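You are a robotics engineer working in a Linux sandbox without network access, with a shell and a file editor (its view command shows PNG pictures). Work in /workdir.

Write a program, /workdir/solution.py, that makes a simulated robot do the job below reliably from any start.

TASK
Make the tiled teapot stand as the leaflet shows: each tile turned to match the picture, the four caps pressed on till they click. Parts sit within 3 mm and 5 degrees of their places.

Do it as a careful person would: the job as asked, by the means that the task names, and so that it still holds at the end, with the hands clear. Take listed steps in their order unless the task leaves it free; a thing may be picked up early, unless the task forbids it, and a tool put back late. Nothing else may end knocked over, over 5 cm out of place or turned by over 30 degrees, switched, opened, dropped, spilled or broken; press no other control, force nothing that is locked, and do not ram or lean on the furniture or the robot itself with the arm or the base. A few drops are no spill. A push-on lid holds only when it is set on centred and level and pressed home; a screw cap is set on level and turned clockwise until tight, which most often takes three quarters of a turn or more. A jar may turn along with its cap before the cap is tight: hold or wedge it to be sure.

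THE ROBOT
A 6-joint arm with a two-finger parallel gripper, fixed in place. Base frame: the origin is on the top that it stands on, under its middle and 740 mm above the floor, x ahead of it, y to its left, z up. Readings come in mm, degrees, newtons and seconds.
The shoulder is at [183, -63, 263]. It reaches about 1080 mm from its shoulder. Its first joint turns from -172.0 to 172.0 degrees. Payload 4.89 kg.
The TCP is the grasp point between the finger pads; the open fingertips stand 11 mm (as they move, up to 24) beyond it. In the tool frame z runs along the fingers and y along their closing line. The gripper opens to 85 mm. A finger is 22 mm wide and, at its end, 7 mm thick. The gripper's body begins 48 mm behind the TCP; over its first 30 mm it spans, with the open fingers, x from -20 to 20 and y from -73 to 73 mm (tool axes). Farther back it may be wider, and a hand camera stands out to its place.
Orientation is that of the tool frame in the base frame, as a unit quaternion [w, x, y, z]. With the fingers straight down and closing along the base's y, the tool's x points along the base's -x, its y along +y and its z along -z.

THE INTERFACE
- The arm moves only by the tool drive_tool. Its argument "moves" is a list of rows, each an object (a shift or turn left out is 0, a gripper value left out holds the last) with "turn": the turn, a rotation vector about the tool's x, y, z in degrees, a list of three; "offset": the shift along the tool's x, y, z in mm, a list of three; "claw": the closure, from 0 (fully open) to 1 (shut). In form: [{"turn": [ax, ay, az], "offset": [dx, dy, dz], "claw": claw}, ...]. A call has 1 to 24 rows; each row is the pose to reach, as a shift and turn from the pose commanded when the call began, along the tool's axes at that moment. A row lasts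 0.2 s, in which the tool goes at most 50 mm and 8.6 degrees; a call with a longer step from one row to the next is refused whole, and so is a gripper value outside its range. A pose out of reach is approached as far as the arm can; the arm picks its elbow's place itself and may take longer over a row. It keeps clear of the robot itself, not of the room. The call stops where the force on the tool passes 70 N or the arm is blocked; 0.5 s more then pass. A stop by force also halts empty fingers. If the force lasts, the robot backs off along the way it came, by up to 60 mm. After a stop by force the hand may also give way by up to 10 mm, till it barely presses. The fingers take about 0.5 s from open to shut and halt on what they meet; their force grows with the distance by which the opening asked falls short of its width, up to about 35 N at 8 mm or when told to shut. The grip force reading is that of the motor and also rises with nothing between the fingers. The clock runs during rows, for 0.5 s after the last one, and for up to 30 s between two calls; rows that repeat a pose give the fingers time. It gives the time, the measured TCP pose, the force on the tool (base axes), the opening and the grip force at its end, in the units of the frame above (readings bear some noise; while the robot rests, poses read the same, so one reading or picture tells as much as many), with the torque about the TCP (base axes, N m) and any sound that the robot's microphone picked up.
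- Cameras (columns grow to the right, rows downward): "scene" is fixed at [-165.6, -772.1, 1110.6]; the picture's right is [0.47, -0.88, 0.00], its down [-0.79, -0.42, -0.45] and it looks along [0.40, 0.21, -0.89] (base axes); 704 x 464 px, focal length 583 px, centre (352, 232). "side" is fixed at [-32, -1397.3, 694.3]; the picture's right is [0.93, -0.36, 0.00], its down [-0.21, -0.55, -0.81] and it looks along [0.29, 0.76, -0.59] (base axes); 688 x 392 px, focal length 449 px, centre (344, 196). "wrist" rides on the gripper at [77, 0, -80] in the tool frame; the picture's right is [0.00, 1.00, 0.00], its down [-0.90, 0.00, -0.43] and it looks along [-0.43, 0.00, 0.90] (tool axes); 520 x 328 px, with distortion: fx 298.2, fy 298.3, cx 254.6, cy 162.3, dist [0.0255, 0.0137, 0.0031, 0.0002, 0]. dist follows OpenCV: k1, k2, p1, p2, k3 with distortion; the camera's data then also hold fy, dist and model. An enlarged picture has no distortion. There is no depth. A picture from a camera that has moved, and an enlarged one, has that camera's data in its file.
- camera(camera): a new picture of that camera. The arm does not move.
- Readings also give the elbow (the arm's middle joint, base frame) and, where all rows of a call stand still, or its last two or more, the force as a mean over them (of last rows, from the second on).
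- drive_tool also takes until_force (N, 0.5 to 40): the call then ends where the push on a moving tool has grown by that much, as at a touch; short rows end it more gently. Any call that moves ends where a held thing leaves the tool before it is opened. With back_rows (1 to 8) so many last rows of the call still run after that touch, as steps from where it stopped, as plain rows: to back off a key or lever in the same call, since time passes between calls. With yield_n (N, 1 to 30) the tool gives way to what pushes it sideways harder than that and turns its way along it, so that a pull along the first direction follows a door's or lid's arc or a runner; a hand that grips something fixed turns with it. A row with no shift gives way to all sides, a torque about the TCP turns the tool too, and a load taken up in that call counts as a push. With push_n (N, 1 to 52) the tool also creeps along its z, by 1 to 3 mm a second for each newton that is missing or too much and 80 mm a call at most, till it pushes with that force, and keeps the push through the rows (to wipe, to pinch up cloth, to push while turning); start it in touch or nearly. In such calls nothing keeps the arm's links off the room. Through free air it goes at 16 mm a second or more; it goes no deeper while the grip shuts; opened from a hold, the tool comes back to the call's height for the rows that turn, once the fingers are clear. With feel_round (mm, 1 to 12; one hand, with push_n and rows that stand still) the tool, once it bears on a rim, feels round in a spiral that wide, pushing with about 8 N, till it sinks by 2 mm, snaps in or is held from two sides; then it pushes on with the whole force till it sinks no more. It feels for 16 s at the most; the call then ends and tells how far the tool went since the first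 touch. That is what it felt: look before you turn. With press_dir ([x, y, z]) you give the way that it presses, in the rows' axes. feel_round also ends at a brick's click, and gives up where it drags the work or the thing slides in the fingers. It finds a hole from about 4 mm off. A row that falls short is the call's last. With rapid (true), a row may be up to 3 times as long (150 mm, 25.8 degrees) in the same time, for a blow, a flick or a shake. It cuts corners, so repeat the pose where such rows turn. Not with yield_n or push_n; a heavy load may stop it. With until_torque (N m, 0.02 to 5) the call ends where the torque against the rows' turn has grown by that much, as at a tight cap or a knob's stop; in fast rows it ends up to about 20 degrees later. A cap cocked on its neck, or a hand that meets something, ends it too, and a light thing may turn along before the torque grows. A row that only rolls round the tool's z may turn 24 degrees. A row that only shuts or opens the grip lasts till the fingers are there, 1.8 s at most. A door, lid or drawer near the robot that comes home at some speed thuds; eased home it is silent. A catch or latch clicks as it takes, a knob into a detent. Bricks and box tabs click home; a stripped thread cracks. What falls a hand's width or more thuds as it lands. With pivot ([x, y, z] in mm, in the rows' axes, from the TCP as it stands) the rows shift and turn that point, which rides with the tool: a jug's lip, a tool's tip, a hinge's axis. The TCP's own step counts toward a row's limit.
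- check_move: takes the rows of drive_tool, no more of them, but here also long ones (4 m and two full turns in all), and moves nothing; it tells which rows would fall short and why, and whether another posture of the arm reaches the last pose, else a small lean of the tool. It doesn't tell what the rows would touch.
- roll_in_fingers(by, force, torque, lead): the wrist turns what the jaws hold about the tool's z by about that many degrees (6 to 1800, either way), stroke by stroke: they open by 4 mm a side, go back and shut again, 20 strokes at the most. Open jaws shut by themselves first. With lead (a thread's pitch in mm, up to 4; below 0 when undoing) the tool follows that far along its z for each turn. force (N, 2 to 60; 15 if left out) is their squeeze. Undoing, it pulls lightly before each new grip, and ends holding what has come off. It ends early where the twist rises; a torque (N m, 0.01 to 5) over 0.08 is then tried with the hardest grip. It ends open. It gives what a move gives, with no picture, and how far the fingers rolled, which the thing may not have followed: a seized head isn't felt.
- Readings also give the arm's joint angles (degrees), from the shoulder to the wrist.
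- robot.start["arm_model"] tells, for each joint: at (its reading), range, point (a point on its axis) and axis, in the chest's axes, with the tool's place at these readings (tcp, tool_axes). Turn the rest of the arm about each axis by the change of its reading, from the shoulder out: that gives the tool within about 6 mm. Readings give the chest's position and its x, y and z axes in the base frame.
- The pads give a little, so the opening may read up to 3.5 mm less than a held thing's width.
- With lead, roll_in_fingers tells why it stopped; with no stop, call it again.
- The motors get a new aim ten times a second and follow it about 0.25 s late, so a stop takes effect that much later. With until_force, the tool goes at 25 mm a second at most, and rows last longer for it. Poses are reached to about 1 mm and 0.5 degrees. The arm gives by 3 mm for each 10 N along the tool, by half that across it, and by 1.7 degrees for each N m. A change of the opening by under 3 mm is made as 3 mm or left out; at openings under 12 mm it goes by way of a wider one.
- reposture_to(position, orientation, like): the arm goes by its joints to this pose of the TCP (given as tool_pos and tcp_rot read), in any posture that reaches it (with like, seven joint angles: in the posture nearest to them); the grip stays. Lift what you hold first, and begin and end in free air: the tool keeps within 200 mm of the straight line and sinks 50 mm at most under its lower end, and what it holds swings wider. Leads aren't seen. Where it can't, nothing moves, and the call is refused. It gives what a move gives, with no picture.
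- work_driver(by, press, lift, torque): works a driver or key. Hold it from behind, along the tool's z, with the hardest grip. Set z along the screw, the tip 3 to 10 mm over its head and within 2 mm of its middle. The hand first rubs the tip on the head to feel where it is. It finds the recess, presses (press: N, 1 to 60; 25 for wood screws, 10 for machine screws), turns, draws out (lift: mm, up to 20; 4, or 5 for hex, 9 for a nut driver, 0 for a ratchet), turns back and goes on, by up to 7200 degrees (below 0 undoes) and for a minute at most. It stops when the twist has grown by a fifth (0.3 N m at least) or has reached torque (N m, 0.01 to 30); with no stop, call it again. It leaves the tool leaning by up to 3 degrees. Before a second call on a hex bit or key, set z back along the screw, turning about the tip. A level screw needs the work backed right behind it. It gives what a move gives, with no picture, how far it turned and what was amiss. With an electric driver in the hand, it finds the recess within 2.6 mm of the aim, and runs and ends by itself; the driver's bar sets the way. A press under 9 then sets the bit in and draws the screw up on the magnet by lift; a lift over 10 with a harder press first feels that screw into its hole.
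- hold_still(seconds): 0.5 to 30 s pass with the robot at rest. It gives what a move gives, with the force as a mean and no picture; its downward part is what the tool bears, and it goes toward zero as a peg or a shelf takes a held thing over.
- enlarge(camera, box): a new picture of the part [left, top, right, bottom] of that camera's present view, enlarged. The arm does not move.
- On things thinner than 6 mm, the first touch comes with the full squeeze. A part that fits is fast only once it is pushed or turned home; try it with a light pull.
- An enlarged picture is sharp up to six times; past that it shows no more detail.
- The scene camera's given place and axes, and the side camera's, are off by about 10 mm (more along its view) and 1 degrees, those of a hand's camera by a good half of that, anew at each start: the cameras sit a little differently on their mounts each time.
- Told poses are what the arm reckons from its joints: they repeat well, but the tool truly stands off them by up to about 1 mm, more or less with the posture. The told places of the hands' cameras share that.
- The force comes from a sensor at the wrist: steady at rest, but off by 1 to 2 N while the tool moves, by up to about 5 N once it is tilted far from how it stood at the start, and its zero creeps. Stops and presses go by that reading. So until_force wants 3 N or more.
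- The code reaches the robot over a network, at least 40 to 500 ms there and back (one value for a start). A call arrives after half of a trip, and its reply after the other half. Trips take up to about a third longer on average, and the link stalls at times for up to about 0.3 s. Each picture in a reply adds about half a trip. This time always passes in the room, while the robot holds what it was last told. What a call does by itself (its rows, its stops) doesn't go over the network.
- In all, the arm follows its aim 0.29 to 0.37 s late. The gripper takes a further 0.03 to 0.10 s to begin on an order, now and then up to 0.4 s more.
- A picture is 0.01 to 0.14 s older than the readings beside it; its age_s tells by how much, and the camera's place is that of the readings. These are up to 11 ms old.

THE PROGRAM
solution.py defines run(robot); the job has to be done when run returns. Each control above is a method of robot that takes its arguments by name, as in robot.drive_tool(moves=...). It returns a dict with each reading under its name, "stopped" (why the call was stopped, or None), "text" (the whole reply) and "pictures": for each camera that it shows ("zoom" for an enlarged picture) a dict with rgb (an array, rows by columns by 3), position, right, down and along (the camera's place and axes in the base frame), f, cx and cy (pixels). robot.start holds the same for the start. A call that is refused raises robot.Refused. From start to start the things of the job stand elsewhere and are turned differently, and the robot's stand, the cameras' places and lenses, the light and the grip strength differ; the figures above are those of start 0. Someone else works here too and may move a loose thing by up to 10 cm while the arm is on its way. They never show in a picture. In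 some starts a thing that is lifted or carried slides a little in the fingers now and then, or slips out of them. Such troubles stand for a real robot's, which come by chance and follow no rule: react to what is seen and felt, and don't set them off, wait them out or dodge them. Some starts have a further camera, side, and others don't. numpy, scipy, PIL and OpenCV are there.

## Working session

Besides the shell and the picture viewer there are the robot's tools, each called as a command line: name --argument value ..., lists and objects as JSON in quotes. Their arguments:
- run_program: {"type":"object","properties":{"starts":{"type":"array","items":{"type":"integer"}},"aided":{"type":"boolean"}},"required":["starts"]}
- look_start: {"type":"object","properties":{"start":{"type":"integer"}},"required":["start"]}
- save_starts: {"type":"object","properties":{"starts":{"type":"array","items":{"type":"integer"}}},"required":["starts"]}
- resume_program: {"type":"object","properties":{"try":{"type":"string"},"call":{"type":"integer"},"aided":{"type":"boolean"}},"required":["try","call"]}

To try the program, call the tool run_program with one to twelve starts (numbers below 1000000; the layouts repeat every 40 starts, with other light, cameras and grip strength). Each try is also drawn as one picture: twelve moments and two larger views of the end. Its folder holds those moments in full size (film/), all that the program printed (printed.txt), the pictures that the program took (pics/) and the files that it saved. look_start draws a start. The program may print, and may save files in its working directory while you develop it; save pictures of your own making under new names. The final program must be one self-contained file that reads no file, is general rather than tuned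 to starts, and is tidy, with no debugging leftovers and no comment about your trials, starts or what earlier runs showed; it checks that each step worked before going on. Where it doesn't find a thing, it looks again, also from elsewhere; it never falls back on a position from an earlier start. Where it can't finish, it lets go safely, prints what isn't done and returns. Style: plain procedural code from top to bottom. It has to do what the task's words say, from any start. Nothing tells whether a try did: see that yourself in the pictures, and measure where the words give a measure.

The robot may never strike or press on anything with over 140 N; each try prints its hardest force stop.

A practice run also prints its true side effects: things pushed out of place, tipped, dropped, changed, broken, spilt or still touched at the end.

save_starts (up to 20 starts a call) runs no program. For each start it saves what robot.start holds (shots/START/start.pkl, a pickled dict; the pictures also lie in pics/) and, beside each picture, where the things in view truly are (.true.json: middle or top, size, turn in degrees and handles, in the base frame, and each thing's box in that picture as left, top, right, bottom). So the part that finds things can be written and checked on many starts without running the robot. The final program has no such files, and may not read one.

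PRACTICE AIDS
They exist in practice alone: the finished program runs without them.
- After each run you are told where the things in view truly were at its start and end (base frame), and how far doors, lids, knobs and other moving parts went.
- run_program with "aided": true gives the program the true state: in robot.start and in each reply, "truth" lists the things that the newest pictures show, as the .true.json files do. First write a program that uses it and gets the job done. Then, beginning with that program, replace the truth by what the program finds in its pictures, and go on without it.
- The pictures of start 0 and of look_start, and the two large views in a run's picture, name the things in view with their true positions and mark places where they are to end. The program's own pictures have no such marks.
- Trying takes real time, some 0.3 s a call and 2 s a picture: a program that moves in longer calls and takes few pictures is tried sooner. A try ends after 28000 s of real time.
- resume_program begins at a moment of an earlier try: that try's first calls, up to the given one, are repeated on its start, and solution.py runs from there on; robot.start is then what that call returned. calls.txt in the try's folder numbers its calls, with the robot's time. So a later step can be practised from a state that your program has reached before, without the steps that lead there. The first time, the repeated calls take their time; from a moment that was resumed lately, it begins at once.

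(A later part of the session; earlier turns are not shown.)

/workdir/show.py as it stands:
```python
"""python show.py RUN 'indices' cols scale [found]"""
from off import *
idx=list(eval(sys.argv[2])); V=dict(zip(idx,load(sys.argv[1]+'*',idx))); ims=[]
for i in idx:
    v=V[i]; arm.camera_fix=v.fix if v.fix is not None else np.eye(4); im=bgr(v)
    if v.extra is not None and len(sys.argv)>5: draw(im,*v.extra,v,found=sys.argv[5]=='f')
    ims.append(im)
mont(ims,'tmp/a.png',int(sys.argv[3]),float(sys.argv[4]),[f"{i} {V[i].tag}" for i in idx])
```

run_program --starts '[233,209,213,222,229,206,211,236]' --aided false

```text
start 233: the program ran to its end; ended at 1413 s after 1083 calls; force stops 0; side effects: none; picture: runs/057_start233/film.png
truly, at the start (base frame, mm): slate base middle [294.0, -570.0, 18.0], turned -90.0 degrees; flower tile middle [303.0, -333.0, 16.0], turned 54.0 degrees; border tile middle [228.0, -173.0, 16.0], turned -4.0 degrees; corner tile middle [431.0, -278.0, 16.0], turned -23.0 degrees; border tile middle [318.0, -175.0, 16.0], turned -88.0 degrees; corner tile middle [225.0, -259.0, 16.0], turned 0.0 degrees; border tile middle [385.0, -367.0, 16.0], turned 99.0 degrees; corner tile middle [315.0, -261.0, 16.0], turned 86.0 degrees; border tile middle [415.0, -124.0, 13.0], turned -115.0 degrees; corner tile middle [223.0, -345.0, 16.0], turned -180.0 degrees; frame rail middle [272.0, -869.0, 16.0], turned -87.0 degrees; frame rail middle [323.0, -807.0, 16.0], turned 85.0 degrees; frame rail middle [381.0, -862.0, 16.0], turned -87.0 degrees; frame rail middle [433.0, -860.0, 16.0], turned -87.0 degrees; corner cap middle [126.0, -712.0, 6.0], turned 76.0 degrees; corner cap middle [209.0, -979.0, 15.0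], turned 110.0 degrees
truly, at the end (base frame, mm): slate base middle [294.0, -570.0, 18.0], turned -90.0 degrees; flower tile middle [294.0, -570.0, 21.0], turned 90.0 degrees; border tile middle [342.0, -569.0, 21.0], turned 90.0 degrees; corner tile middle [342.0, -618.0, 21.0], turned 90.0 degrees; border tile middle [294.0, -619.0, 21.0], turned 0.0 degrees; corner tile middle [246.0, -522.0, 21.0], turned -90.0 degrees; border tile middle [294.0, -522.0, 21.0], turned -180.0 degrees; corner tile middle [246.0, -619.0, 21.0], turned 1.0 degrees; border tile middle [245.0, -571.0, 21.0], turned -90.0 degrees; corner tile middle [342.0, -521.0, 21.0], turned -180.0 degrees; frame rail middle [295.0, -653.0, 21.0], turned -180.0 degrees; frame rail middle [294.0, -488.0, 21.0], turned 0.0 degrees; frame rail middle [212.0, -571.0, 21.0], turned -90.0 degrees; frame rail middle [376.0, -570.0, 21.0], turned 90.0 degrees; corner cap middle [212.0, -488.0, 35.0], turned 1.0 degrees; corner cap middle [377.0, -652.0, 35.0], turned 50.0 degrees
A step failed: the corner tile is no longer where it was seen.
The stand is finished.

start 209: the program ran to its end; ended at 1843 s after 1159 calls; force stops 0; side effects: none; picture: runs/057_start209/film.png
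truly, at the start (base frame, mm): slate base middle [296.0, -566.0, 18.0], turned -80.0 degrees; flower tile middle [314.0, -377.0, 16.0], turned 42.0 degrees; border tile middle [220.0, -174.0, 16.0], turned -2.0 degrees; corner tile middle [400.0, -260.0, 16.0], turned -92.0 degrees; border tile middle [310.0, -174.0, 16.0], turned -86.0 degrees; corner tile middle [220.0, -260.0, 16.0], turned 2.0 degrees; border tile middle [455.0, -326.0, 14.0], turned 80.0 degrees; corner tile middle [312.0, -287.0, 16.0], turned -83.0 degrees; border tile middle [380.0, -190.0, 16.0], turned 118.0 degrees; corner tile middle [220.0, -346.0, 16.0], turned -178.0 degrees; frame rail middle [207.0, -699.0, 9.0], turned -179.0 degrees; frame rail middle [291.0, -838.0, 16.0], turned 61.0 degrees; frame rail middle [379.0, -846.0, 16.0], turned -91.0 degrees; frame rail middle [431.0, -846.0, 16.0], turned -91.0 degrees; corner cap middle [92.0, -778.0, 6.0], turned 95.0 degrees; corner cap middle [31.0, -891.0, 6.0], turned -105.0 degrees
truly, at the end (base frame, mm): slate base middle [239.0, -563.0, 18.0], turned -79.0 degrees; flower tile middle [239.0, -563.0, 21.0], turned 11.0 degrees; border tile middle [248.0, -611.0, 21.0], turned 11.0 degrees; corner tile middle [295.0, -601.0, 21.0], turned 101.0 degrees; border tile middle [192.0, -572.0, 21.0], turned -79.0 degrees; corner tile middle [277.0, -506.0, 21.0], turned -169.0 degrees; border tile middle [286.0, -554.0, 21.0], turned 101.0 degrees; corner tile middle [201.0, -620.0, 21.0], turned 11.0 degrees; border tile middle [230.0, -515.0, 21.0], turned -169.0 degrees; corner tile middle [183.0, -525.0, 21.0], turned -79.0 degrees; frame rail middle [320.0, -548.0, 21.0], turned 101.0 degrees; frame rail middle [254.0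, -644.0, 21.0], turned -169.0 degrees; frame rail middle [158.0, -579.0, 21.0], turned -79.0 degrees; frame rail middle [224.0, -483.0, 21.0], turned -169.0 degrees; corner cap middle [335.0, -628.0, 35.0], turned 16.0 degrees; corner cap middle [143.0, -498.0, 35.0], turned 176.0 degrees
A step failed: the arm was in its own way.
A step failed: the pictures of the base do not agree.
A step failed: the rail did not come up cleanly.
A step failed: the rail did not come up cleanly.
A step failed: the rail did not come up cleanly.
A step failed: the rail did not come up cleanly.
A step failed: the rail is no longer where it was seen.
The stand is finished.

start 213: the program ran to its end; ended at 1651 s after 1226 calls; force stops 0; side effects: none; picture: runs/057_start213/film.png
truly, at the start (base frame, mm): slate base middle [285.0, -522.0, 18.0], turned -95.0 degrees; flower tile middle [316.0, -327.0, 16.0], turned 78.0 degrees; border tile middle [220.0, -174.0, 16.0], turned -2.0 degrees; corner tile middle [377.0, -175.0, 16.0], turned 92.0 degrees; border tile middle [303.0, -226.0, 16.0], turned -1.0 degrees; corner tile middle [220.0, -260.0, 16.0], turned 2.0 degrees; border tile middle [454.0, -388.0, 14.0], turned -81.0 degrees; corner tile middle [408.0, -274.0, 16.0], turned -178.0 degrees; border tile middle [456.0, -169.0, 14.0], turned 37.0 degrees; corner tile middle [220.0, -346.0, 16.0], turned -178.0 degrees; frame rail middle [260.0, -840.0, 16.0], turned -90.0 degrees; frame rail middle [312.0, -840.0, 16.0], turned -90.0 degrees; frame rail middle [369.0, -840.0, 16.0], turned -90.0 degrees; frame rail middle [421.0, -840.0, 16.0], turned -90.0 degrees; corner cap middle [91.0, -740.0, 6.0], turned -134.0 degrees; corner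 cap middle [216.0, -959.0, 15.0], turned -64.0 degrees
truly, at the end (base frame, mm): 
A step failed: the cap did not come up cleanly.
The stand is finished.

start 222: the program ran to its end; ended at 2481 s after 1479 calls; force stops 1, the hardest at 71 N; side effects: none; picture: runs/057_start222/film.png
truly, at the start (base frame, mm): slate base middle [335.0, 79.0, 18.0], turned -36.0 degrees; flower tile middle [189.0, 282.0, 16.0], turned -121.0 degrees; border tile middle [-4.0, 315.0, 16.0], turned 43.0 degrees; corner tile middle [222.0, 378.0, 16.0], turned 131.0 degrees; border tile middle [44.0, 369.0, 16.0], turned -165.0 degrees; corner tile middle [57.0, 255.0, 16.0], turned 47.0 degrees; border tile middle [271.0, 316.0, 16.0], turned 56.0 degrees; corner tile middle [90.0, 316.0, 16.0], turned 135.0 degrees; border tile middle [76.0, 470.0, 14.0], turned -111.0 degrees; corner tile middle [133.0, 190.0, 16.0], turned 136.0 degrees; frame rail middle [517.0, -125.0, 16.0], turned -41.0 degrees; frame rail middle [551.0, -86.0, 16.0], turned -41.0 degrees; frame rail middle [588.0, -43.0, 16.0], turned -41.0 degrees; frame rail middle [623.0, -4.0, 16.0], turned -41.0 degrees; corner cap middle [349.0, -122.0, 6.0], turned -167.0 degrees; corner cap middle [437.0, -242.0, 6.0], turned 55.0 degrees
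truly, at the end (base frame, mm): slate base middle [335.0, 79.0, 18.0], turned -36.0 degrees; flower tile middle [335.0, 78.0, 21.0], turned -125.0 degrees; border tile middle [296.0, 107.0, 21.0], turned -126.0 degrees; corner tile middle [346.0, 12.0, 21.0], turned 54.0 degrees; border tile middle [363.0, 118.0, 21.0], turned 144.0 degrees; corner tile middle [324.0, 146.0, 21.0], turned -126.0 degrees; border tile middle [375.0, 50.0, 21.0], turned 54.0 degrees; corner tile middle [402.0, 90.0, 21.0], turned 144.0 degrees; border tile middle [306.0, 40.0, 21.0], turned -36.0 degrees; corner tile middle [267.0, 69.0, 21.0], turned -36.0 degrees; frame rail middle [402.0, 31.0, 21.0], turned 54.0 degrees; frame rail middle [268.0, 127.0, 21.0], turned -126.0 degrees; frame rail middle [383.0, 145.0, 21.0], turned -36.0 degrees; frame rail middle [287.0, 12.0, 21.0], turned -36.0 degrees; corner cap middle [354.0, -36.0, 35.0], turned -131.0 degrees; corner cap middle [221.0, 60.0, 35.0], turned -146.0 degrees
A step failed: the arm was in its own way.
A step failed: the fingers met something on their way round the border tile.
A step failed: the arm did not get there: stopped in row 10: the held thing left the tool; the commanded pose is now the measured one.
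A step failed: the arm stopped on its way: stopped in row 10: the held thing left the tool; the commanded pose is now the measured one.
A step failed: the arm stopped on its way: stopped in row 5: the held thing left the tool; the commanded pose is now the measured one.
A step failed: the arm did not get there: out of reach.
A step failed: the arm did not get there: out of reach.
A step failed: the arm stopped on its way: stopped in row 4: the held thing left the tool; the commanded pose is now the measured one.
A step failed: the arm did not get there: stopped in row 7: the held thing left the tool; the commanded pose is now the measured one.
A step failed: the arm stopped on its way: stopped in row 11: the held thing left the tool; the commanded pose is now the measured one.
The stand is finished.

start 229: the program ran to its end; ended at 2737 s after 1731 calls; force stops 0; side effects: none; picture: runs/057_start229/film.png
truly, at the start (base frame, mm): slate base middle [332.0, 70.0, 18.0], turned -38.0 degrees; flower tile middle [197.0, 236.0, 16.0], turned -102.0 degrees; border tile middle [1.0, 317.0, 16.0], turned 41.0 degrees; corner tile middle [190.0, 378.0, 16.0], turned -49.0 degrees; border tile middle [64.0, 406.0, 16.0], turned -46.0 degrees; corner tile middle [60.0, 254.0, 16.0], turned 45.0 degrees; border tile middle [241.0, 331.0, 16.0], turned 124.0 degrees; corner tile middle [106.0, 319.0, 16.0], turned -71.0 degrees; border tile middle [134.0, 495.0, 16.0], turned 102.0 degrees; corner tile middle [147.0, 175.0, 16.0], turned 121.0 degrees; frame rail middle [495.0, -127.0, 16.0], turned -45.0 degrees; frame rail middle [578.0, -146.0, 16.0], turned -49.0 degrees; frame rail middle [572.0, -50.0, 16.0], turned -45.0 degrees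; frame rail middle [609.0, -13.0, 16.0], turned -45.0 degrees; corner cap middle [280.0, -170.0, 6.0], turned 171.0 degrees; corner cap middle [504.0, -322.0, 6.0], turned 124.0 degrees
truly, at the end (base frame, mm): slate base middle [332.0, 70.0, 18.0], turned -38.0 degrees; flower tile middle [197.0, 236.0, 16.0], turned -102.0 degrees; border tile middle [1.0, 317.0, 16.0], turned 41.0 degrees; corner tile middle [190.0, 378.0, 16.0], turned -49.0 degrees; border tile middle [64.0, 406.0, 16.0], turned -46.0 degrees; corner tile middle [60.0, 254.0, 16.0], turned 45.0 degrees; border tile middle [241.0, 331.0, 16.0], turned 124.0 degrees; corner tile middle [106.0, 319.0, 16.0], turned -71.0 degrees; border tile middle [134.0, 495.0, 16.0], turned 102.0 degrees; corner tile middle [147.0, 175.0, 16.0], turned 121.0 degrees; frame rail middle [397.0, 19.0, 32.0], turned -128.0 degrees; frame rail middle [578.0, -146.0, 16.0], turned -49.0 degrees; frame rail middle [469.0, 58.0, 23.0], turned -34.0 degrees; frame rail middle [609.0, -13.0, 16.0], turned -45.0 degrees; corner cap middle [280.0, -170.0, 6.0], turned 171.0 degrees; corner cap middle [504.0, -322.0, 6.0], turned 124.0 degrees
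A step failed: the arm stopped on its way: stopped in row 8: the held thing left the tool; the commanded pose is now the measured one.
A step failed: the fingertips met something on the stand.
A step failed: the fingertips met something on the stand.
A step failed: the rail does not lie flat in its place.
A step failed: the rail does not lie flat in its place.
A step failed: the rail does not lie flat in its place.
A step failed: the rail has slid in the fingers.
A step failed: the rail does not lie flat in its place.
A step failed: the rail does not lie flat in its place.
A step failed: the rail does not lie flat in its place.
A step failed: the rail does not lie flat in its place.
A step failed: the rail does not lie flat in its place.
A step failed: the rail does not lie flat in its place.
A step failed: the rail does not lie flat in its place.
Not done: rail, rail, flower tile, border tile, border tile, border tile, border tile, corner tile, corner tile, corner tile, corner tile, rail, rail, cap, cap, cap, cap

start 206: the program ran to its end; ended at 1667 s after 1162 calls; force stops 0; side effects: none; picture: runs/057_start206/film.png
truly, at the start (base frame, mm): slate base middle [291.0, -573.0, 18.0], turned -90.0 degrees; flower tile middle [265.0, -398.0, 14.0], turned 54.0 degrees; border tile middle [170.0, -174.0, 16.0], turned -2.0 degrees; corner tile middle [350.0, -260.0, 16.0], turned -92.0 degrees; border tile middle [315.0, -185.0, 16.0], turned -174.0 degrees; corner tile middle [170.0, -260.0, 16.0], turned 2.0 degrees; border tile middle [364.0, -325.0, 16.0], turned -93.0 degrees; corner tile middle [265.0, -314.0, 16.0], turned 54.0 degrees; border tile middle [406.0, -179.0, 14.0], turned 126.0 degrees; corner tile middle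 [170.0, -346.0, 16.0], turned -178.0 degrees; frame rail middle [213.0, -854.0, 16.0], turned -89.0 degrees; frame rail middle [265.0, -853.0, 16.0], turned -89.0 degrees; frame rail middle [322.0, -852.0, 16.0], turned -89.0 degrees; frame rail middle [374.0, -852.0, 16.0], turned -89.0 degrees; corner cap middle [79.0, -748.0, 6.0], turned 149.0 degrees; corner cap middle [27.0, -810.0, 6.0], turned 101.0 degrees
truly, at the end (base frame, mm): slate base middle [292.0, -572.0, 18.0], turned -90.0 degrees; flower tile middle [292.0, -572.0, 21.0], turned 90.0 degrees; border tile middle [244.0, -573.0, 21.0], turned -90.0 degrees; corner tile middle [244.0, -621.0, 21.0], turned 0.0 degrees; border tile middle [291.0, -524.0, 21.0], turned -180.0 degrees; corner tile middle [243.0, -525.0, 21.0], turned -90.0 degrees; border tile middle [292.0, -621.0, 21.0], turned 0.0 degrees; corner tile middle [339.0, -523.0, 21.0], turned -180.0 degrees; border tile middle [340.0, -571.0, 21.0], turned 90.0 degrees; corner tile middle [340.0, -621.0, 21.0], turned 90.0 degrees; frame rail middle [374.0, -571.0, 21.0], turned -90.0 degrees; frame rail middle [292.0, -654.0, 21.0], turned -180.0 degrees; frame rail middle [210.0, -572.0, 21.0], turned -90.0 degrees; frame rail middle [291.0, -490.0, 21.0], turned -179.0 degrees; corner cap middle [210.0, -654.0, 35.0], turned 0.0 degrees; corner cap middle [374.0, -489.0, 35.0], turned 101.0 degrees
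A step failed: the arm did not get there: stopped in row 11: the held thing left the tool; the commanded pose is now the measured one.
A step failed: the border tile is no longer where it was seen.
A step failed: the arm did not get there: stopped in row 5: the held thing left the tool; the commanded pose is now the measured one.
A step failed: the arm did not get there: stopped in row 10: the held thing left the tool; the commanded pose is now the measured one.
The stand is finished.

start 211: the program ran to its end; ended at 3452 s after 2063 calls; force stops 0; side effects: none; picture: runs/057_start211/film.png
truly, at the start (base frame, mm): slate base middle [406.0, 56.0, 18.0], turned -46.0 degrees; flower tile middle [316.0, 185.0, 15.0], turned -90.0 degrees; border tile middle [66.0, 245.0, 16.0], turned 43.0 degrees; corner tile middle [289.0, 360.0, 13.0], turned 123.0 degrees; border tile middle [98.0, 347.0, 14.0], turned 157.0 degrees; corner tile middle [127.0, 184.0, 16.0], turned 47.0 degrees; border tile middle [374.0, 240.0, 14.0], turned -151.0 degrees; corner tile middle [302.0, 276.0, 16.0], turned -38.0 degrees; border tile middle [174.0, 428.0, 13.0], turned 19.0 degrees; corner tile middle [233.0, 116.0, 16.0], turned -136.0 degrees; frame rail middle [566.0, -198.0, 16.0], turned -45.0 degrees; frame rail middle [602.0, -161.0, 16.0], turned -45.0 degrees; frame rail middle [643.0, -121.0, 16.0], turned -45.0 degrees; frame rail middle [680.0, -84.0, 16.0], turned -45.0 degrees; corner cap middle [366.0, -244.0, 6.0], turned 70.0 degrees; corner cap middle [408.0, -347.0, 6.0], turned 164.0 degrees
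truly, at the end (base frame, mm): slate base middle [406.0, 56.0, 18.0], turned -46.0 degrees; flower tile middle [406.0, 56.0, 21.0], turned -46.0 degrees; border tile middle [372.0, 91.0, 21.0], turned -136.0 degrees; corner tile middle [474.0, 54.0, 21.0], turned 134.0 degrees; border tile middle [371.0, 23.0, 21.0], turned -46.0 degrees; corner tile middle [407.0, 124.0, 21.0], turned -136.0 degrees; border tile middle [439.0, 21.0, 21.0], turned 44.0 degrees; corner tile middle [404.0, -12.0, 21.0], turned 44.0 degrees; border tile middle [442.0, 90.0, 21.0], turned 134.0 degrees; corner tile middle [338.0, 58.0, 21.0], turned -46.0 degrees; frame rail middle [350.0, 116.0, 21.0], turned 44.0 degrees; frame rail middle [466.0, 113.0, 21.0], turned -46.0 degrees; frame rail middle [347.0, -1.0, 21.0], turned -46.0 degrees; frame rail middle [463.0, -4.0, 21.0], turned -136.0 degrees; corner cap middle [290.0, 59.0, 35.0], turned 17.0 degrees; corner cap middle [404.0, -60.0, 35.0], turned 13.0 degrees
A step failed: the arm stopped on its way: stopped in row 8: the held thing left the tool; the commanded pose is now the measured one.
A step failed: the arm stopped on its way: stopped in row 7: the held thing left the tool; the commanded pose is now the measured one.
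A step failed: the arm did not get there: stopped in row 10: the held thing left the tool; the commanded pose is now the measured one.
A step failed: the cap is no longer where it was seen.
A step failed: the arm stopped on its way: stopped in row 5: the held thing left the tool; the commanded pose is now the measured one.
The stand is finished.

start 236: the program ran to its end; ended at 1308 s after 928 calls; force stops 0; side effects: none; picture: runs/057_start236/film.png
truly, at the start (base frame, mm): slate base middle [316.0, -571.0, 18.0], turned -96.0 degrees; flower tile middle [317.0, -319.0, 16.0], turned -173.0 degrees; border tile middle [220.0, -171.0, 16.0], turned 1.0 degrees; corner tile middle [404.0, -248.0, 16.0], turned -89.0 degrees; border tile middle [330.0, -152.0, 16.0], turned 67.0 degrees; corner tile middle [224.0, -257.0, 16.0], turned 5.0 degrees; border tile middle [393.0, -394.0, 12.0], turned -1.0 degrees; corner tile middle [314.0, -252.0, 16.0], turned 91.0 degrees; border tile middle [448.0, -176.0, 16.0], turned 156.0 degrees; corner tile middle [228.0, -343.0, 16.0], turned -175.0 degrees; frame rail middle [195.0, -690.0, 9.0], turned -178.0 degrees; frame rail middle [316.0, -838.0, 16.0], turned -91.0 degrees; frame rail middle [373.0, -839.0, 16.0], turned -91.0 degrees; frame rail middle [425.0, -840.0, 16.0], turned -91.0 degrees; corner cap middle [54.0, -745.0, 6.0], turned -144.0 degrees; corner cap middle [55.0, -910.0, 6.0], turned -173.0 degrees
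truly, at the end (base frame, mm): slate base middle [316.0, -572.0, 18.0], turned -96.0 degrees; flower tile middle [316.0, -571.0, 21.0], turned 174.0 degrees; border tile middle [320.0, -524.0, 21.0], turned 174.0 degrees; corner tile middle [368.0, -528.0, 21.0], turned 174.0 degrees; border tile middle [311.0, -619.0, 21.0], turned -6.0 degrees; corner tile middle [358.0, -624.0, 21.0], turned 84.0 degrees; border tile middle [268.0, -566.0, 21.0], turned -96.0 degrees; corner tile middle [273.0, -518.0, 21.0], turned -96.0 degrees; border tile middle [364.0, -576.0, 21.0], turned 84.0 degrees; corner tile middle [263.0, -614.0, 21.0], turned -6.0 degrees; frame rail middle [398.0, -580.0, 21.0], turned -96.0 degrees; frame rail middle [324.0, -490.0, 21.0], turned 174.0 degrees; frame rail middle [234.0, -563.0, 21.0], turned 84.0 degrees; frame rail middle [308.0, -653.0, 21.0], turned 174.0 degrees; corner cap middle [226.0, -645.0, 35.0], turned 61.0 degrees; corner cap middle [242.0, -482.0, 35.0], turned 90.0 degrees
A step failed: the arm stopped on its way: stopped in row 5: the held thing left the tool; the commanded pose is now the measured one.
A step failed: the rail is no longer where it was seen.
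A step failed: the arm did not get there: stopped in row 11: the held thing left the tool; the commanded pose is now the measured one.
The stand is finished.
```

```bash
cd /workdir; grep -h "EXP" runs/057_*/log.txt | tr '\n' ';' | cut -c1-1200; echo; grep -v "anchor\|lies" runs/057_start229/log.txt | sed -n '5,110p' | cut -c1-175
```

```text
[ 138| 30] EXP flip from 180.0;[ 175| 36] EXP flip from 90.0;[ 211| 42] EXP done 0.0;[ 280| 58] EXP flip from 180.0;[ 324| 64] EXP flip from 90.0;[ 379| 70] EXP done 0.0;[ 167| 27] EXP flip from 180.0;[ 239| 34] EXP flip from 90.0;[ 289| 41] EXP done 0.0;[ 142| 35] EXP flip from 180.0;[ 198| 45] EXP flip from 90.0;[ 230| 52] EXP done 0.0;[ 217| 38] EXP flip from 180.0;[ 191| 33] EXP flip from 180.0;[ 130| 33] EXP flip from 180.0;[ 166| 39] EXP flip from 90.0;[ 200| 46] EXP done 0.0;[ 134| 28] EXP flip from 180.0;[ 179| 35] EXP flip from 90.0;[ 218| 42] EXP done 0.0;

[   8|  3] check: [-116.05  297.41  330.  ] (row 12: the arm would meet the robot's body; short by 17.0 mm and 3.0 degrees; no clear p
[   8|  3] check: [-116.05  297.41  330.  ] (row 12: the arm would meet the robot's body; short by 34.0 mm and 6.0 degrees; no clear p
[   8|  3] check: [-26.01 292.58 331.34] (row 8: the arm would meet the robot's body; short by 20.0 mm and 0.0 degrees; no clear po
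[   8|  3] check: [-26.01 292.58 331.34] (row 8: the arm would meet the robot's body; short by 29.0 mm and 1.0 degrees; no clear po
[   8|  3] check: [-56.39 403.4  330.  ] (row 23: the arm would meet the robot's body; short by 5.0 mm and 4.0 degrees; no clear po
[   8|  3] check: [-56.39 403.4  330.  ] (row 23: the arm would meet the robot's body; short by 8.0 mm and 0.0 degrees; no clear po
[  15|  4] check: [-91.08 140.21 330.  ] (row 4: the arm would meet the robot's body; short by 6.0 mm and 0.0 degrees; no clear pos
[  15|  4] check: [-91.08 140.21 330.  ] (row 4: the arm would meet the robot's body; short by 6.0 mm and 0.0 degrees; no clear pos
[  15|  4] check: [-122.9   197.67  330.  ] (row 5: the arm would meet the robot's body; short by 4.0 mm and 1.0 degrees; no clear pos
[  15|  4] check: [-122.9   197.67  330.  ] (row 4: the arm would meet the robot's body; short by 6.0 mm and 1.0 degrees; no clear pos
[  15|  4] check: [-186.04  215.8   330.  ] (row 3: the arm would meet the robot's body; short by 4.0 mm and 1.0 degrees; no clear pos
[  15|  4] check: [-186.04  215.8   330.  ] (row 2: the arm would meet the robot's body; short by 13.0 mm and 0.0 degrees; no clear po
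[  15|  4] check: [-140.86  167.7   330.  ] (row 6: the arm would meet the robot's body; short by 22.0 mm and 1.0 degrees; no clear po
[  15|  4] check: [-140.86  167.7   330.  ] (row 5: the arm would meet the robot's body; short by 33.0 mm and 1.0 degrees; no clear po
[  15|  4] check: [-229.8    63.38  330.  ] (row 4: the arm would meet the robot's body; short by 18.0 mm and 5.0 degrees; no clear po
[  15|  4] check: [-229.8    63.38  330.  ] (row 3: the arm would meet the robot's body; short by 17.0 mm and 6.0 degrees; no clear po
[  15|  4] check: [-159.18  104.67  331.13] (row 6: the arm would meet the robot's body; short by 32.0 mm and 5.0 degrees; no clear po
[  15|  4] check: [-159.18  104.67  331.13] (row 4: the arm would meet the robot's body; short by 20.0 mm and 3.0 degrees; no clear po
[  15|  4] check: [-243.5   183.97  330.  ] (row 6: the arm would meet the robot's body; short by 18.0 mm and 11.0 degrees; no clear p
[  15|  4] check: [-243.5   183.97  330.  ] (row 2: the arm would meet the robot's body; short by 36.0 mm and 1.0 degrees; no clear po
[  15|  4] check: [-171.94  224.75  330.  ] (row 3: the arm would meet the robot's body; short by 37.0 mm and 5.0 degrees; no clear po
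[  15|  4] check: [-171.94  224.75  330.  ] (row 2: the arm would meet the robot's body; short by 9.0 mm and 0.0 degrees; no clear pos
[  15|  4] check: [-261.63  120.84  330.  ] (row 5: the arm would meet the robot's body; short by 12.0 mm and 5.0 degrees; no clear po
[  15|  4] check: [-261.63  120.84  330.  ] (row 2: the arm would meet the robot's body; short by 34.0 mm and 1.0 degrees; no clear po
[  15|  4] check: [-216.17   72.59  330.  ] (row 3: the arm would meet the robot's body; short by 21.0 mm and 4.0 degrees; no clear po
[  15|  4] check: [-216.17   72.59  330.  ] (row 3: the arm would meet the robot's body; short by 39.0 mm and 1.0 degrees; no clear po
[  15|  4] check: [-234.22  242.41  330.  ] (row 5: the arm would meet the robot's body; short by 23.0 mm and 6.0 degrees; no clear po
[  15|  4] check: [-234.22  242.41  330.  ] (row 4: the arm would meet the robot's body; short by 10.0 mm and 6.0 degrees; no clear po
[  15|  4] check: [-190.98  195.38  330.  ] (row 3: the arm would meet the robot's body; short by 26.0 mm and 1.0 degrees; no clear po
[  15|  4] check: [-190.98  195.38  330.  ] (row 3: the arm would meet the robot's body; short by 26.0 mm and 1.0 degrees; no clear po
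[  15|  4] check: [-278.46   90.25  330.  ] (row 5: the arm would meet the robot's body; short by 17.0 mm and 5.0 degrees; no clear po
[  15|  4] check: [-278.46   90.25  330.  ] (row 3: the arm would meet the robot's body; short by 55.0 mm and 1.0 degrees; no clear po
[  15|  4] check: [-209.88  132.67  330.88] (row 3: the arm would meet the robot's body; short by 28.0 mm and 4.0 degrees; no clear po
[  15|  4] check: [-209.88  132.67  330.88] (row 3: the arm would meet the robot's body; short by 32.0 mm and 1.0 degrees; no clear po
[  15|  4] check: [-291.21  210.33  330.  ] (row 8: the arm would meet the robot's body; short by 5.0 mm and 3.0 degrees; no clear pos
[  15|  4] check: [-291.21  210.33  330.  ] (row 4: the arm would meet the robot's body; short by 7.0 mm and 5.0 degrees; no clear pos
[  15|  4] check: [-219.86  251.21  330.  ] (row 4: the arm would meet the robot's body; short by 37.0 mm and 5.0 degrees; no clear po
[  15|  4] check: [-219.86  251.21  330.  ] (row 2: the arm would meet the robot's body; short by 11.0 mm and 1.0 degrees; no clear po
[  15|  4] check: [-309.54  147.3   330.  ] (row 7: the arm would meet the robot's body; short by 20.0 mm and 8.0 degrees; no clear po
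[  15|  4] check: [-309.54  147.3   330.  ] (row 3: the arm would meet the robot's body; short by 18.0 mm and 3.0 degrees; no clear po
[  15|  4] check: [-265.5    99.83  330.  ] (row 4: the arm would meet the robot's body; short by 13.0 mm and 3.0 degrees; no clear po
[  15|  4] check: [-265.5    99.83  330.  ] (row 3: the arm would meet the robot's body; short by 11.0 mm and 0.0 degrees; no clear po
[  15|  4] check: [-279.62  267.48  330.  ] (row 10: the arm would meet the robot's body; short by 27.0 mm and 6.0 degrees; no clear p
[  15|  4] check: [-279.62  267.48  330.  ] (row 4: the arm would meet the robot's body; short by 17.0 mm and 4.0 degrees; no clear po
[  15|  4] check: [-239.93  222.41  330.  ] (row 4: the arm would meet the robot's body; short by 9.0 mm and 1.0 degrees; no clear pos
[  15|  4] check: [-239.93  222.41  330.  ] (row 2: the arm would meet the robot's body; short by 8.0 mm and 1.0 degrees; no clear pos
[  15|  4] check: [-325.25  116.09  330.  ] (row 7: the arm would meet the robot's body; short by 5.0 mm and 2.0 degrees; no clear pos
[  15|  4] check: [-325.25  116.09  330.  ] (row 3: the arm would meet the robot's body; short by 6.0 mm and 0.0 degrees; no clear pos
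[  15|  4] check: [-259.77  160.22  330.  ] (row 4: the arm would meet the robot's body; short by 14.0 mm and 2.0 degrees; no clear po
[  15|  4] check: [-259.77  160.22  330.  ] (row 2: the arm would meet the robot's body; short by 9.0 mm and 1.0 degrees; no clear pos
[  15|  4] check: [-265.22  276.26  330.  ] (row 9: the arm would meet the robot's body; short by 38.0 mm and 5.0 degrees; no clear po
[  15|  4] check: [-265.22  276.26  330.  ] (row 3: the arm would meet the robot's body; short by 6.0 mm and 1.0 degrees; no clear pos
[  15|  4] check: [-354.13  171.93  330.  ] (row 12: the arm would meet the robot's body; short by 13.0 mm and 5.0 degrees; no clear p
[  15|  4] check: [-354.13  171.93  330.  ] (row 4: the arm would meet the robot's body; short by 13.0 mm and 6.0 degrees; no clear po
[  15|  4] check: [-313.14  126.14  330.  ] (row 7: the arm would meet the robot's body; short by 21.0 mm and 5.0 degrees; no clear po
[  15|  4] check: [-313.14  126.14  330.  ] (row 6: the arm would meet the robot's body; short by 7.0 mm and 4.0 degrees; no clear pos
[  15|  4] check: [-320.85  290.25  330.  ] (row 14: the arm would meet the robot's body; short by 29.0 mm and 6.0 degrees; no clear p
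[  15|  4] check: [-320.85  290.25  330.  ] (row 13: the arm would meet the robot's body; short by 20.0 mm and 4.0 degrees; no clear p
[  15|  4] check: [-368.76  140.12  330.  ] (row 14: the arm would meet the robot's body; short by 5.0 mm and 2.0 degrees; no clear po
[  15|  4] check: [-368.76  140.12  330.  ] (row 4: the arm would meet the robot's body; short by 17.0 mm and 5.0 degrees; no clear po
[  15|  4] check: [-394.06  193.98  330.  ] (row 17: the arm would meet the robot's body; short by 34.0 mm and 12.0 degrees; no clear 
[  15|  4] check: [-394.06  193.98  330.  ] (row 5: the arm would meet the robot's body; short by 12.0 mm and 5.0 degrees; no clear po
[  64| 11] base [0.58, 0.15, 0.14, 0.11, 0.1] [333.37  69.09   0.     0.     0.    52.42]
[  64| 11] leaflet [0.62, 0.18, 0.11] [447.88 275.16   6.     0.     0.    46.27]
[ 120| 18] check: [249.69  32.71 233.24] (row 5: the arm would meet the robot's body; short by 13.0 mm and 2.0 degrees; no clear po
[ 120| 18] check: [249.69  32.71 233.24] (row 5: the arm would meet the robot's body; short by 15.0 mm and 2.0 degrees; no clear po
[ 128| 20] check: [242.98  83.01 233.32] (row 15: the arm would meet the robot's body; short by 5.0 mm and 3.0 degrees; no clear po
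[ 128| 20] check: [242.98  83.01 233.32] (row 15: the arm would meet the robot's body; short by 6.0 mm and 4.0 degrees; no clear po
[ 137| 23] calibrated [332.34  70.57   0.     0.     0.    51.85] 0.86 [-2.41 -1.05 -0.67  0.24  0.07 -0.32] 12
[ 137| 23] calibrated [332.19  70.38   0.     0.     0.    51.84] 0.91 [-2.39 -1.06 -0.67  0.24  0.07 -0.32] 4
[ 137| 23] ===== rail [  0. -82.] call 142
[ 165| 23] SWUNG -1 [ 435.88 -136.81  150.  ] [-39.4  25.2   0.  105.6 -49.4 -90.2  90.2]
[ 176| 26] check: [260.71  40.62  98.71] (row 13: the arm would meet the robot's body; short by 6.0 mm and 5.0 degrees; no clear po
[ 176| 26] check: [260.71  40.62  98.71] (row 13: the arm would meet the robot's body; short by 7.0 mm and 6.0 degrees; no clear po
[ 183| 28] examine rail [ 496.75 -126.68   14.  ] 1.0 [(0.98, 3), (0.93, 84)]
[ 186| 30]    -> [ 495.43 -126.9    16.08] yaw 134.95 tilt 0.0 q 0.93 
[ 188| 31] examine rail [575.44 -52.12  14.  ] 1.0 [(0.98, 4), (0.85, 51), (0.8, 90), (0.65, 103)]
[ 191| 33]    -> [572.65 -49.72  16.51] yaw 135.08 tilt 180.0 q 0.95 
[ 191| 33] EXP flip from 180.0
[ 191| 33] plan cost 253.29 yaw -44.92 lean 0.0 stance [50.  0.  0.] False room 160.2
[ 197| 34] pregrasp [-0.11 -0.26  0.02 -0.01 -0.02  0.1 ] 0.79
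[ 202| 34] gripped 18.0 of 18.0 force [-0.1  0.4  0.3] [-0.29 -0.35 -0.28  0.06 -0.15  0.11]
[ 205| 35] held [0.01 0.27 0.07] [-0.22  0.15 -0.01] at [-15.55   0.15  25.43] q 0.77 w 18.0 
[ 208| 35]    !! stopped in row 8: the held thing left the tool; the commanded pose is now the measured one
[ 208| 35] TROUBLE the arm stopped on its way: stopped in row 8: the held thing left the tool; the commanded pose is now the measured one
[ 210| 35] ===== rail [  0. -82.] call 185
[ 215| 36] examine rail [400.64 111.26  10.  ] 3.0 [(0.97, 86)]
[ 217| 38]    -> [465.86  49.47  22.58] yaw 143.52 tilt 90.24 q 0.92 
[ 225| 39] examine rail [ 495.43 -126.9    16.08] 2.0 [(0.98, 2), (0.91, 86)]
[ 227| 41]    -> [ 495.5  -126.92   16.21] yaw 134.97 tilt 0.0 q 0.98 
[ 227| 41] plan cost 193.3 yaw -45.03 lean 0.0 stance [0. 0. 0.] True room 235.97
[ 234| 42] pregrasp [-0.21  0.39 -0.01 -0.02  0.02  0.06] 0.79
[ 238| 42] gripped 18.0 of 18.0 force [-0.6  0.3  0.8] [ 0.2  -0.27 -0.18  0.06 -0.15 -0.1 ]
[ 241| 43] held [0.01 0.03 0.05] [-0.2   0.09  0.  ] at [-16.05   0.09  19.34] q 0.82 w 18.0 
[ 244| 44] base check [-0.07  0.19 -0.14] 0.99
[ 249| 45] held [0.   0.1  0.08] [ 0.06  0.05 -0.01] at [-15.99   0.14  19.33] q 0.89 w 18.0 
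[ 250| 45] lined up 0 [-0.23  0.55 -0.    0.4 ]
[ 252| 45] lowered [ 0.09 -0.16 21.4  -0.02  0.19 -0.09] F [0.5 0.5 0.2] [-0.11, 0.09, -0.02]
[ 255| 45]    !! the tool went since the first touch: [-0.7, -1.3, -6.5] | stopped in row 6: it sank and bears again, or is held from two sides; the commanded pose is now the 
[ 255| 45] felt round [-0.66 -0.09 10.64  0.16 -2.06  0.07] F [-0.3 -1.   0.5] [0.13, 0.05, -0.02]
[ 264| 45] rail top 35.48 7.48 [0.5 0.8 1.1]
[ 273| 45] pushed 7 [-0.8  1.7  0.2] [-54.94 -62.58  53.  ]
[ 280| 45] rail top 47.08 19.08 [-0.1  0.6  0.7]
[ 287| 45] TROUBLE the fingertips met something on the stand
[ 287| 45] ===== rail [  0. -82.] call 237
[ 289| 46] base check [-0.07 -0.17 -0.07] 0.84
```

```bash
cd /workdir && grep -v "anchor\|lies\|check:\|rubbed\|pushed" runs/057_start229/log.txt | sed -n '33,95p' | cut -c1-135; python show.py 057_start229 '[35,37,43,44,45,46,47,48]' 4 0.75
```

```text
[ 264| 45] rail top 35.48 7.48 [0.5 0.8 1.1]
[ 280| 45] rail top 47.08 19.08 [-0.1  0.6  0.7]
[ 287| 45] TROUBLE the fingertips met something on the stand
[ 287| 45] ===== rail [  0. -82.] call 237
[ 289| 46] base check [-0.07 -0.17 -0.07] 0.84
[ 298| 48] placed flower tile [0. 0. 0.] [0. 0. 0.] q 0.0
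[ 298| 48] placed border tile [-0.  0.  0.] [ 0.  0. -0.] q 0.0
[ 298| 48] placed border tile [ 2.88 -1.   -0.01] [-0.28 -0.18 -8.2 ] q 0.04
[ 298| 48] placed border tile [0. 0. 0.] [0. 0. 0.] q 0.0
[ 298| 48] placed border tile [-3. -0.  0.] [0. 0. 0.] q 0.0
[ 298| 48] placed corner tile [ 0. -0.  0.] [0. 0. 0.] q 0.0
[ 298| 48] placed corner tile [-18.  -0.   0.] [ 0.  0. -0.] q 0.0
[ 298| 48] placed corner tile [-19.83  -1.45  -0.25] [-1.24  1.19 -2.72] q 0.05
[ 298| 48] placed corner tile [ 4.11 -0.   -0.06] [-0.2  -1.    1.43] q 0.1
[ 301| 49] examine rail [396.5   19.72  21.  ] 3.0 [(0.93, 8), (0.85, 75)]
[ 304| 51]    -> [396.5   19.72  33.57] yaw 51.87 tilt 5.83 q 0.93 
[ 304| 51] plan cost 210.56 yaw 51.87 lean 5.83 stance [0. 0. 0.] True room 157.56
[ 310| 52] pregrasp [-0.66 -0.55 -0.2   0.11  0.06 -0.08] 0.82
[ 314| 52] gripped 18.0 of 18.0 force [0.4 0.6 0.6] [-0.29 -0.31 -0.46 -0.23  0.13  0.06]
[ 317| 53] held [ 0.02 -0.54  0.09] [-0.24  0.12  0.  ] at [-15.72   0.12  19.8 ] q 0.95 w 18.0 
[ 320| 54] base check [-0.1  -0.12 -0.05] 1.0
[ 322| 55] held [ 0.02 -0.3  -0.02] [-0.08  0.04 -0.  ] at [-15.8    0.15  19.79] q 0.82 w 18.0 
[ 324| 55] lined up 0 [-0.38  0.46  0.31  0.02]
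[ 326| 55] lowered [ 0.07 -0.25 17.23  0.13  0.   -0.15] F [0.1 0.2 0.1] [-0.04, -0.01, 0.0]
[ 333| 55] rail top 33.78 5.78 [-0.1  0.3  1.2]
[ 350| 55] rail top 47.68 19.68 [-0.4  0.3  0.7]
[ 357| 55] TROUBLE the fingertips met something on the stand
[ 357| 55] ===== rail [  0. -82.] call 289
[ 358| 56] base check [ 0.27 -0.03 -0.1 ] 0.95
[ 369| 58] placed flower tile [0. 0. 0.] [0. 0. 0.] q 0.0
[ 369| 58] placed border tile [-0.  0.  0.] [ 0.  0. -0.] q 0.0
[ 369| 58] placed border tile [ 0.64 -0.35  0.  ] [ 0.02  0.27 -0.33] q 0.04
[ 369| 58] placed border tile [0. 0. 0.] [0. 0. 0.] q 0.0
[ 369| 58] placed border tile [-3. -0.  0.] [0. 0. 0.] q 0.0
[ 369| 58] placed corner tile [ 0. -0.  0.] [0. 0. 0.] q 0.0
[ 369| 58] placed corner tile [-18.  -0.   0.] [ 0.  0. -0.] q 0.0
[ 369| 58] placed corner tile [-15.85  -1.64   0.01] [ 0.1  -0.12 -6.66] q 0.05
[ 369| 58] placed corner tile [12.01 -4.67  0.12] [-0.19 -0.34  3.18] q 0.1
[ 371| 59] examine rail [396.5   19.72  21.  ] 3.0 [(0.9, 9), (0.88, 90)]
[ 374| 61]    -> [396.5   19.72  33.41] yaw 51.86 tilt 6.92 q 0.91 
[ 374| 61] plan cost 208.82 yaw -128.13 lean 6.92 stance [0. 0. 0.] True room 136.42
[ 386| 62] pregrasp [-1.26 -0.19 -0.28  0.03  0.11 -0.12] 0.75
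[ 390| 62] gripped 18.0 of 18.0 force [-0.6  0.1 -0.2] [ 0.42 -0.23  0.13  0.    0.01 -0.03]
[ 393| 63] held [-0.   -0.35  0.09] [ 0.57  0.04 -0.  ] at [-15.51   0.04  19.39] q 0.8 w 18.0 
[ 395| 64] base check [-0.03  0.03  0.04] 0.77
[ 397| 65] held [-0.   -0.39  0.04] [-0.17  0.01 -0.  ] at [-15.69   0.05  19.39] q 0.91 w 18.0 
[ 399| 65] lined up 0 [-0.32 -0.02  0.19 -0.34]
[ 401| 65] lowered [-0.59  0.17 12.98  0.09 -0.53 -0.19] F [-0.9  0.3 -1. ] [-0.13, -0.12, -0.03]
[ 409| 65] rail top 33.28 5.28 [0.6 0.5 0.7]
[ 426| 65] rail top 46.28 18.28 [-0.1  0.9  1.2]
[ 443| 65] rail top 33.38 5.38 [-0.2  0.5  1.1]
[ 450| 65] rail top 45.98 17.98 [0.  0.6 1.6]
[ 459| 65] rail top 33.38 5.38 [-0.3  0.3  1.3]
[ 475| 65] rail top 46.08 18.08 [-0.1  1.   0.8]
[ 492| 65] rail top 33.48 5.48 [-0.2  0.6  0.4]
[ 501| 65] rail top 46.28 18.28 [0.3 0.7 1.4]
[ 511| 65] rail top 33.48 5.48 [-0.1  0.3  0.9]
[ 527| 65] rail top 46.18 18.18 [-0.2  0.7  1.4]
[ 544| 65] rail top 33.58 5.58 [-0.5  0.3  1.2]
[ 553| 65] rail top 46.38 18.38 [-0.1  0.5  1.2]
[ 563| 65] rail top 33.58 5.58 [0.1 0.8 0.4]
[ 579| 65] rail top 46.18 18.18 [0.2 1.  1.2]
[ 590| 65] TROUBLE the rail does not lie flat in its place
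```

View /workdir/tmp/a.png

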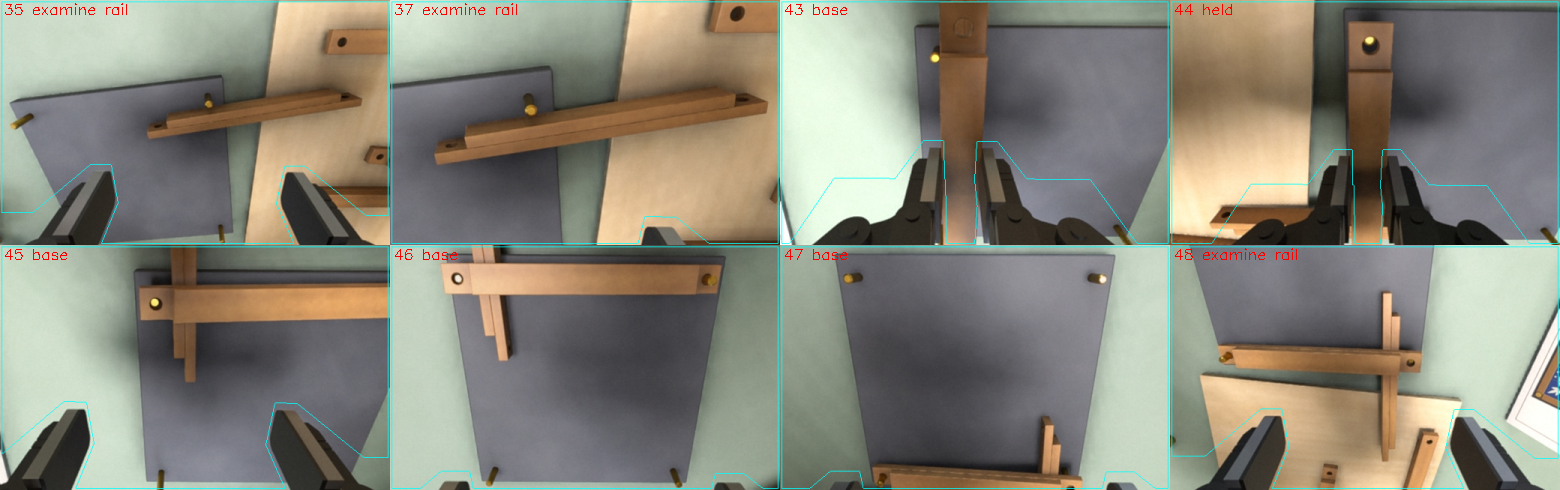

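```bash
cd /workdir && echo 222; grep -v "anchor\|lies\|check:" runs/057_start222/log.txt | grep -B6 -A3 "passed its limit\|TROUBLE.*out of reach" | cut -c1-190; echo 209;  grep -v "anchor\|check:\|placed\|base check" runs/057_start209/log.txt | grep -B7 "TROUBLE the rail" | cut -c1-150
```

```text
222
[ 217| 38] plan cost 265.74 yaw -41.28 lean 0.0 stance [50.  0.  0.] False room 90.91
[ 224| 39] pregrasp [-0.11 -0.71  0.29  0.01  0.14 -0.19] 0.84
[ 229| 39] gripped 18.0 of 18.0 force [-0.6  0.9  0.9] [ 0.34 -0.22 -0.29  0.21 -0.08  0.05]
[ 232| 40] held [0.01 0.21 0.17] [ 0.83  0.04 -0.02] at [-7.79  0.04 25.68] q 0.78 w 18.0 
[ 240| 42] free spot [ 368.06 -359.74    0.  ] 0.12 -0.22 0.11
[ 251| 42] set down -2.15 [ 368.25 -360.28   11.33] 130.33
[ 254| 42]    !! stopped: the force on the tool passed its limit at 71 N (the readings are from after the stop); the commanded pose is now the measured one
[ 254| 42] TROUBLE the arm was in its own way
[ 254| 42] ===== rail [  0. -82.] call 180
[ 260| 43] examine rail [ 515.93 -125.01   16.46] 2.0 [(0.71, 103)]
--
[1528|214] placed corner tile [-0.17  0.52 -0.15] [-0.57  0.48  0.06] q 1.0
[1533|215] examine rail [  0.53 254.5   14.  ] 0.66 []
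[1536|216] examine rail [ 67.97 403.32  14.  ] 0.66 []
[1548|216] SWUNG 1 [ 406.41 -200.    150.  ] [-49.6   2.5   0.  136.4 139.   90.   90. ]
[1567|217] REPOSTURE refused
[1576|217]    !! out of reach, approached as far as the arm can: row 1 (row 1: the arm would meet the robot's body; short by 13.0 mm and 2.0 degrees)
[1576|217] TROUBLE the arm did not get there: out of reach
[1576|217] ===== rail [82.  0.] call 988
[1588|218] base check [ 0.5  -1.38  0.04] 0.9
[1616|224] placed flower tile [-0.39 -0.1   0.03] [0.12 0.04 0.19] q 0.94
--
[1616|224] placed corner tile [-0.27  0.62  0.  ] [-0.41  0.29  0.06] q 1.0
[1616|224] placed corner tile [-0.19  0.55 -0.05] [ 0.23 -0.57 -0.02] q 1.0
[1626|224] SWUNG -1 [ 406.41 -200.    150.  ] [-49.6  25.    0.  105.7 -49.3 -90.   90. ]
[1664|228] SWUNG 1 [ 406.41 -200.    150.  ] [-49.5   2.6   0.  136.3 138.9  90.1  89.9]
[1685|229] REPOSTURE refused
[1695|229]    !! out of reach, approached as far as the arm can: row 1 (row 1: the arm would meet the robot's body; short by 12.0 mm and 3.0 degrees)
[1695|229] TROUBLE the arm did not get there: out of reach
[1695|229] ===== rail [82.  0.] call 1064
[1702|230] base check [0.53 0.41 0.04] 0.98
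[1713|232] placed flower tile [ 0.06 -0.08 -0.21] [0.1  0.   0.26] q 0.94
209
[1191|189] examine rail [ 202.09 -699.33    9.16] 2.0 [(0.97, 6)]
[1194|191]    lies [(90, 0.76, 443), (90, 0.58, 306), (35, 0.5, 286), (35, 0.47, 265), (0, 0.47, 264), (179, 0.38, 221)]
[1194|191]    -> [ 207.15 -698.8     9.4 ] yaw 0.55 tilt 90.0 q 0.76 
[1194|191] plan cost 355.08 yaw -179.45 lean 0.0 stance [50.  0.  0.] False room 342.05
[1201|192] pregrasp [ 0.57  2.36 -0.54 -0.08 -0.04 -0.31] 1.0
[1206|192] gripped 14.0 of 14.0 force [0.5 0.5 0.3] [-0.54  0.47  0.09 -0.11 -0.    0.21]
[1209|193] held [-0.04  0.03 -0.06] [-0.18  0.03 -0.03] at [-65.1    0.03  29.42] q 0.49 w 14.0 
[1215|193] TROUBLE the rail did not come up cleanly
--
[1234|197] examine rail [ 207.15 -698.8     9.4 ] 2.0 [(0.98, 3)]
[1237|199]    lies [(90, 0.67, 394), (35, 0.55, 315), (4, 0.56, 315), (90, 0.53, 280), (172, 0.45, 259), (35, 0.32, 179)]
[1237|199]    -> [ 207.   -699.48    9.39] yaw 0.37 tilt 90.0 q 0.67 
[1237|199] plan cost 452.44 yaw -179.63 lean 0.0 stance [50.  0.  0.] False room 342.38
[1244|200] pregrasp [ 0.59  2.2  -0.28 -0.1  -0.02 -0.25] 0.99
[1250|200] gripped 14.0 of 14.0 force [0.2 0.2 0.5] [-0.34 -0.23  0.07  0.   -0.    0.03]
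[1252|201] held [-0.04  0.03 -0.24] [-0.27 -0.   -0.03] at [-65.38  -0.    29.28] q 0.45 w 14.0 
[1259|201] TROUBLE the rail did not come up cleanly
--
[1278|205] examine rail [ 207.   -699.48    9.39] 2.0 [(0.98, 4)]
[1281|207]    lies [(90, 0.77, 449), (90, 0.57, 307), (35, 0.52, 302), (0, 0.49, 278), (35, 0.44, 249), (179, 0.43, 249)]
[1281|207]    -> [ 207.71 -702.42    9.32] yaw 0.35 tilt 90.0 q 0.77 
[1281|207] plan cost 498.41 yaw -179.65 lean 0.0 stance [50.  0.  0.] False room 341.87
[1288|208] pregrasp [ 0.71  2.19 -0.17 -0.06 -0.08 -0.16] 0.99
[1293|208] gripped 14.0 of 14.0 force [-0.3  0.3  1.3] [-0.92 -0.12  0.11 -0.23  0.11  0.  ]
[1296|209] held [-0.08  0.04 -0.11] [-0.01  0.03 -0.04] at [-64.6    0.03  29.11] q 0.45 w 14.0 
[1302|209] TROUBLE the rail did not come up cleanly
--
[1321|213] examine rail [ 207.71 -702.42    9.32] 2.0 [(0.97, 4)]
[1324|215]    lies [(90, 0.88, 516), (90, 0.61, 332), (35, 0.55, 311), (179, 0.49, 284), (35, 0.47, 270), (0, 0.47, 265)]
[1324|215]    -> [ 207.45 -705.12    9.31] yaw 0.55 tilt 90.0 q 0.88 
[1324|215] plan cost 517.15 yaw -179.45 lean 0.0 stance [50.  0.  0.] False room 342.26
[1331|216] pregrasp [ 0.53  2.05 -0.28 -0.06 -0.05 -0.25] 0.96
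[1336|216] gripped 14.0 of 14.0 force [-0.5  0.4  0.7] [-0.24  0.22  0.59 -0.23  0.23  0.09]
[1339|217] held [-0.09  0.04 -0.06] [-0.32  0.02 -0.04] at [-65.64   0.02  28.35] q 0.43 w 14.0 
[1346|217] TROUBLE the rail did not come up cleanly
[1346|217] ===== rail [82.  0.] call 868
[1364|221] examine rail [ 207.45 -705.12    9.31] 2.0 [(0.97, 4)]
[1368|223]    lies [(90, 0.89, 517), (90, 0.63, 343), (35, 0.57, 324), (180, 0.51, 293), (35, 0.46, 265), (0, 0.46, 258)]
[1368|223]    -> [ 207.98 -707.68    9.37] yaw 0.65 tilt 90.0 q 0.89 
[1368|223] plan cost 539.12 yaw -179.35 lean 0.0 stance [50.  0.  0.] False room 341.93
[1374|224] pregrasp [ 0.68  2.87 -0.19 -0.12 -0.06 -0.12] 0.91
[1374|224] TROUBLE the rail is no longer where it was seen
```

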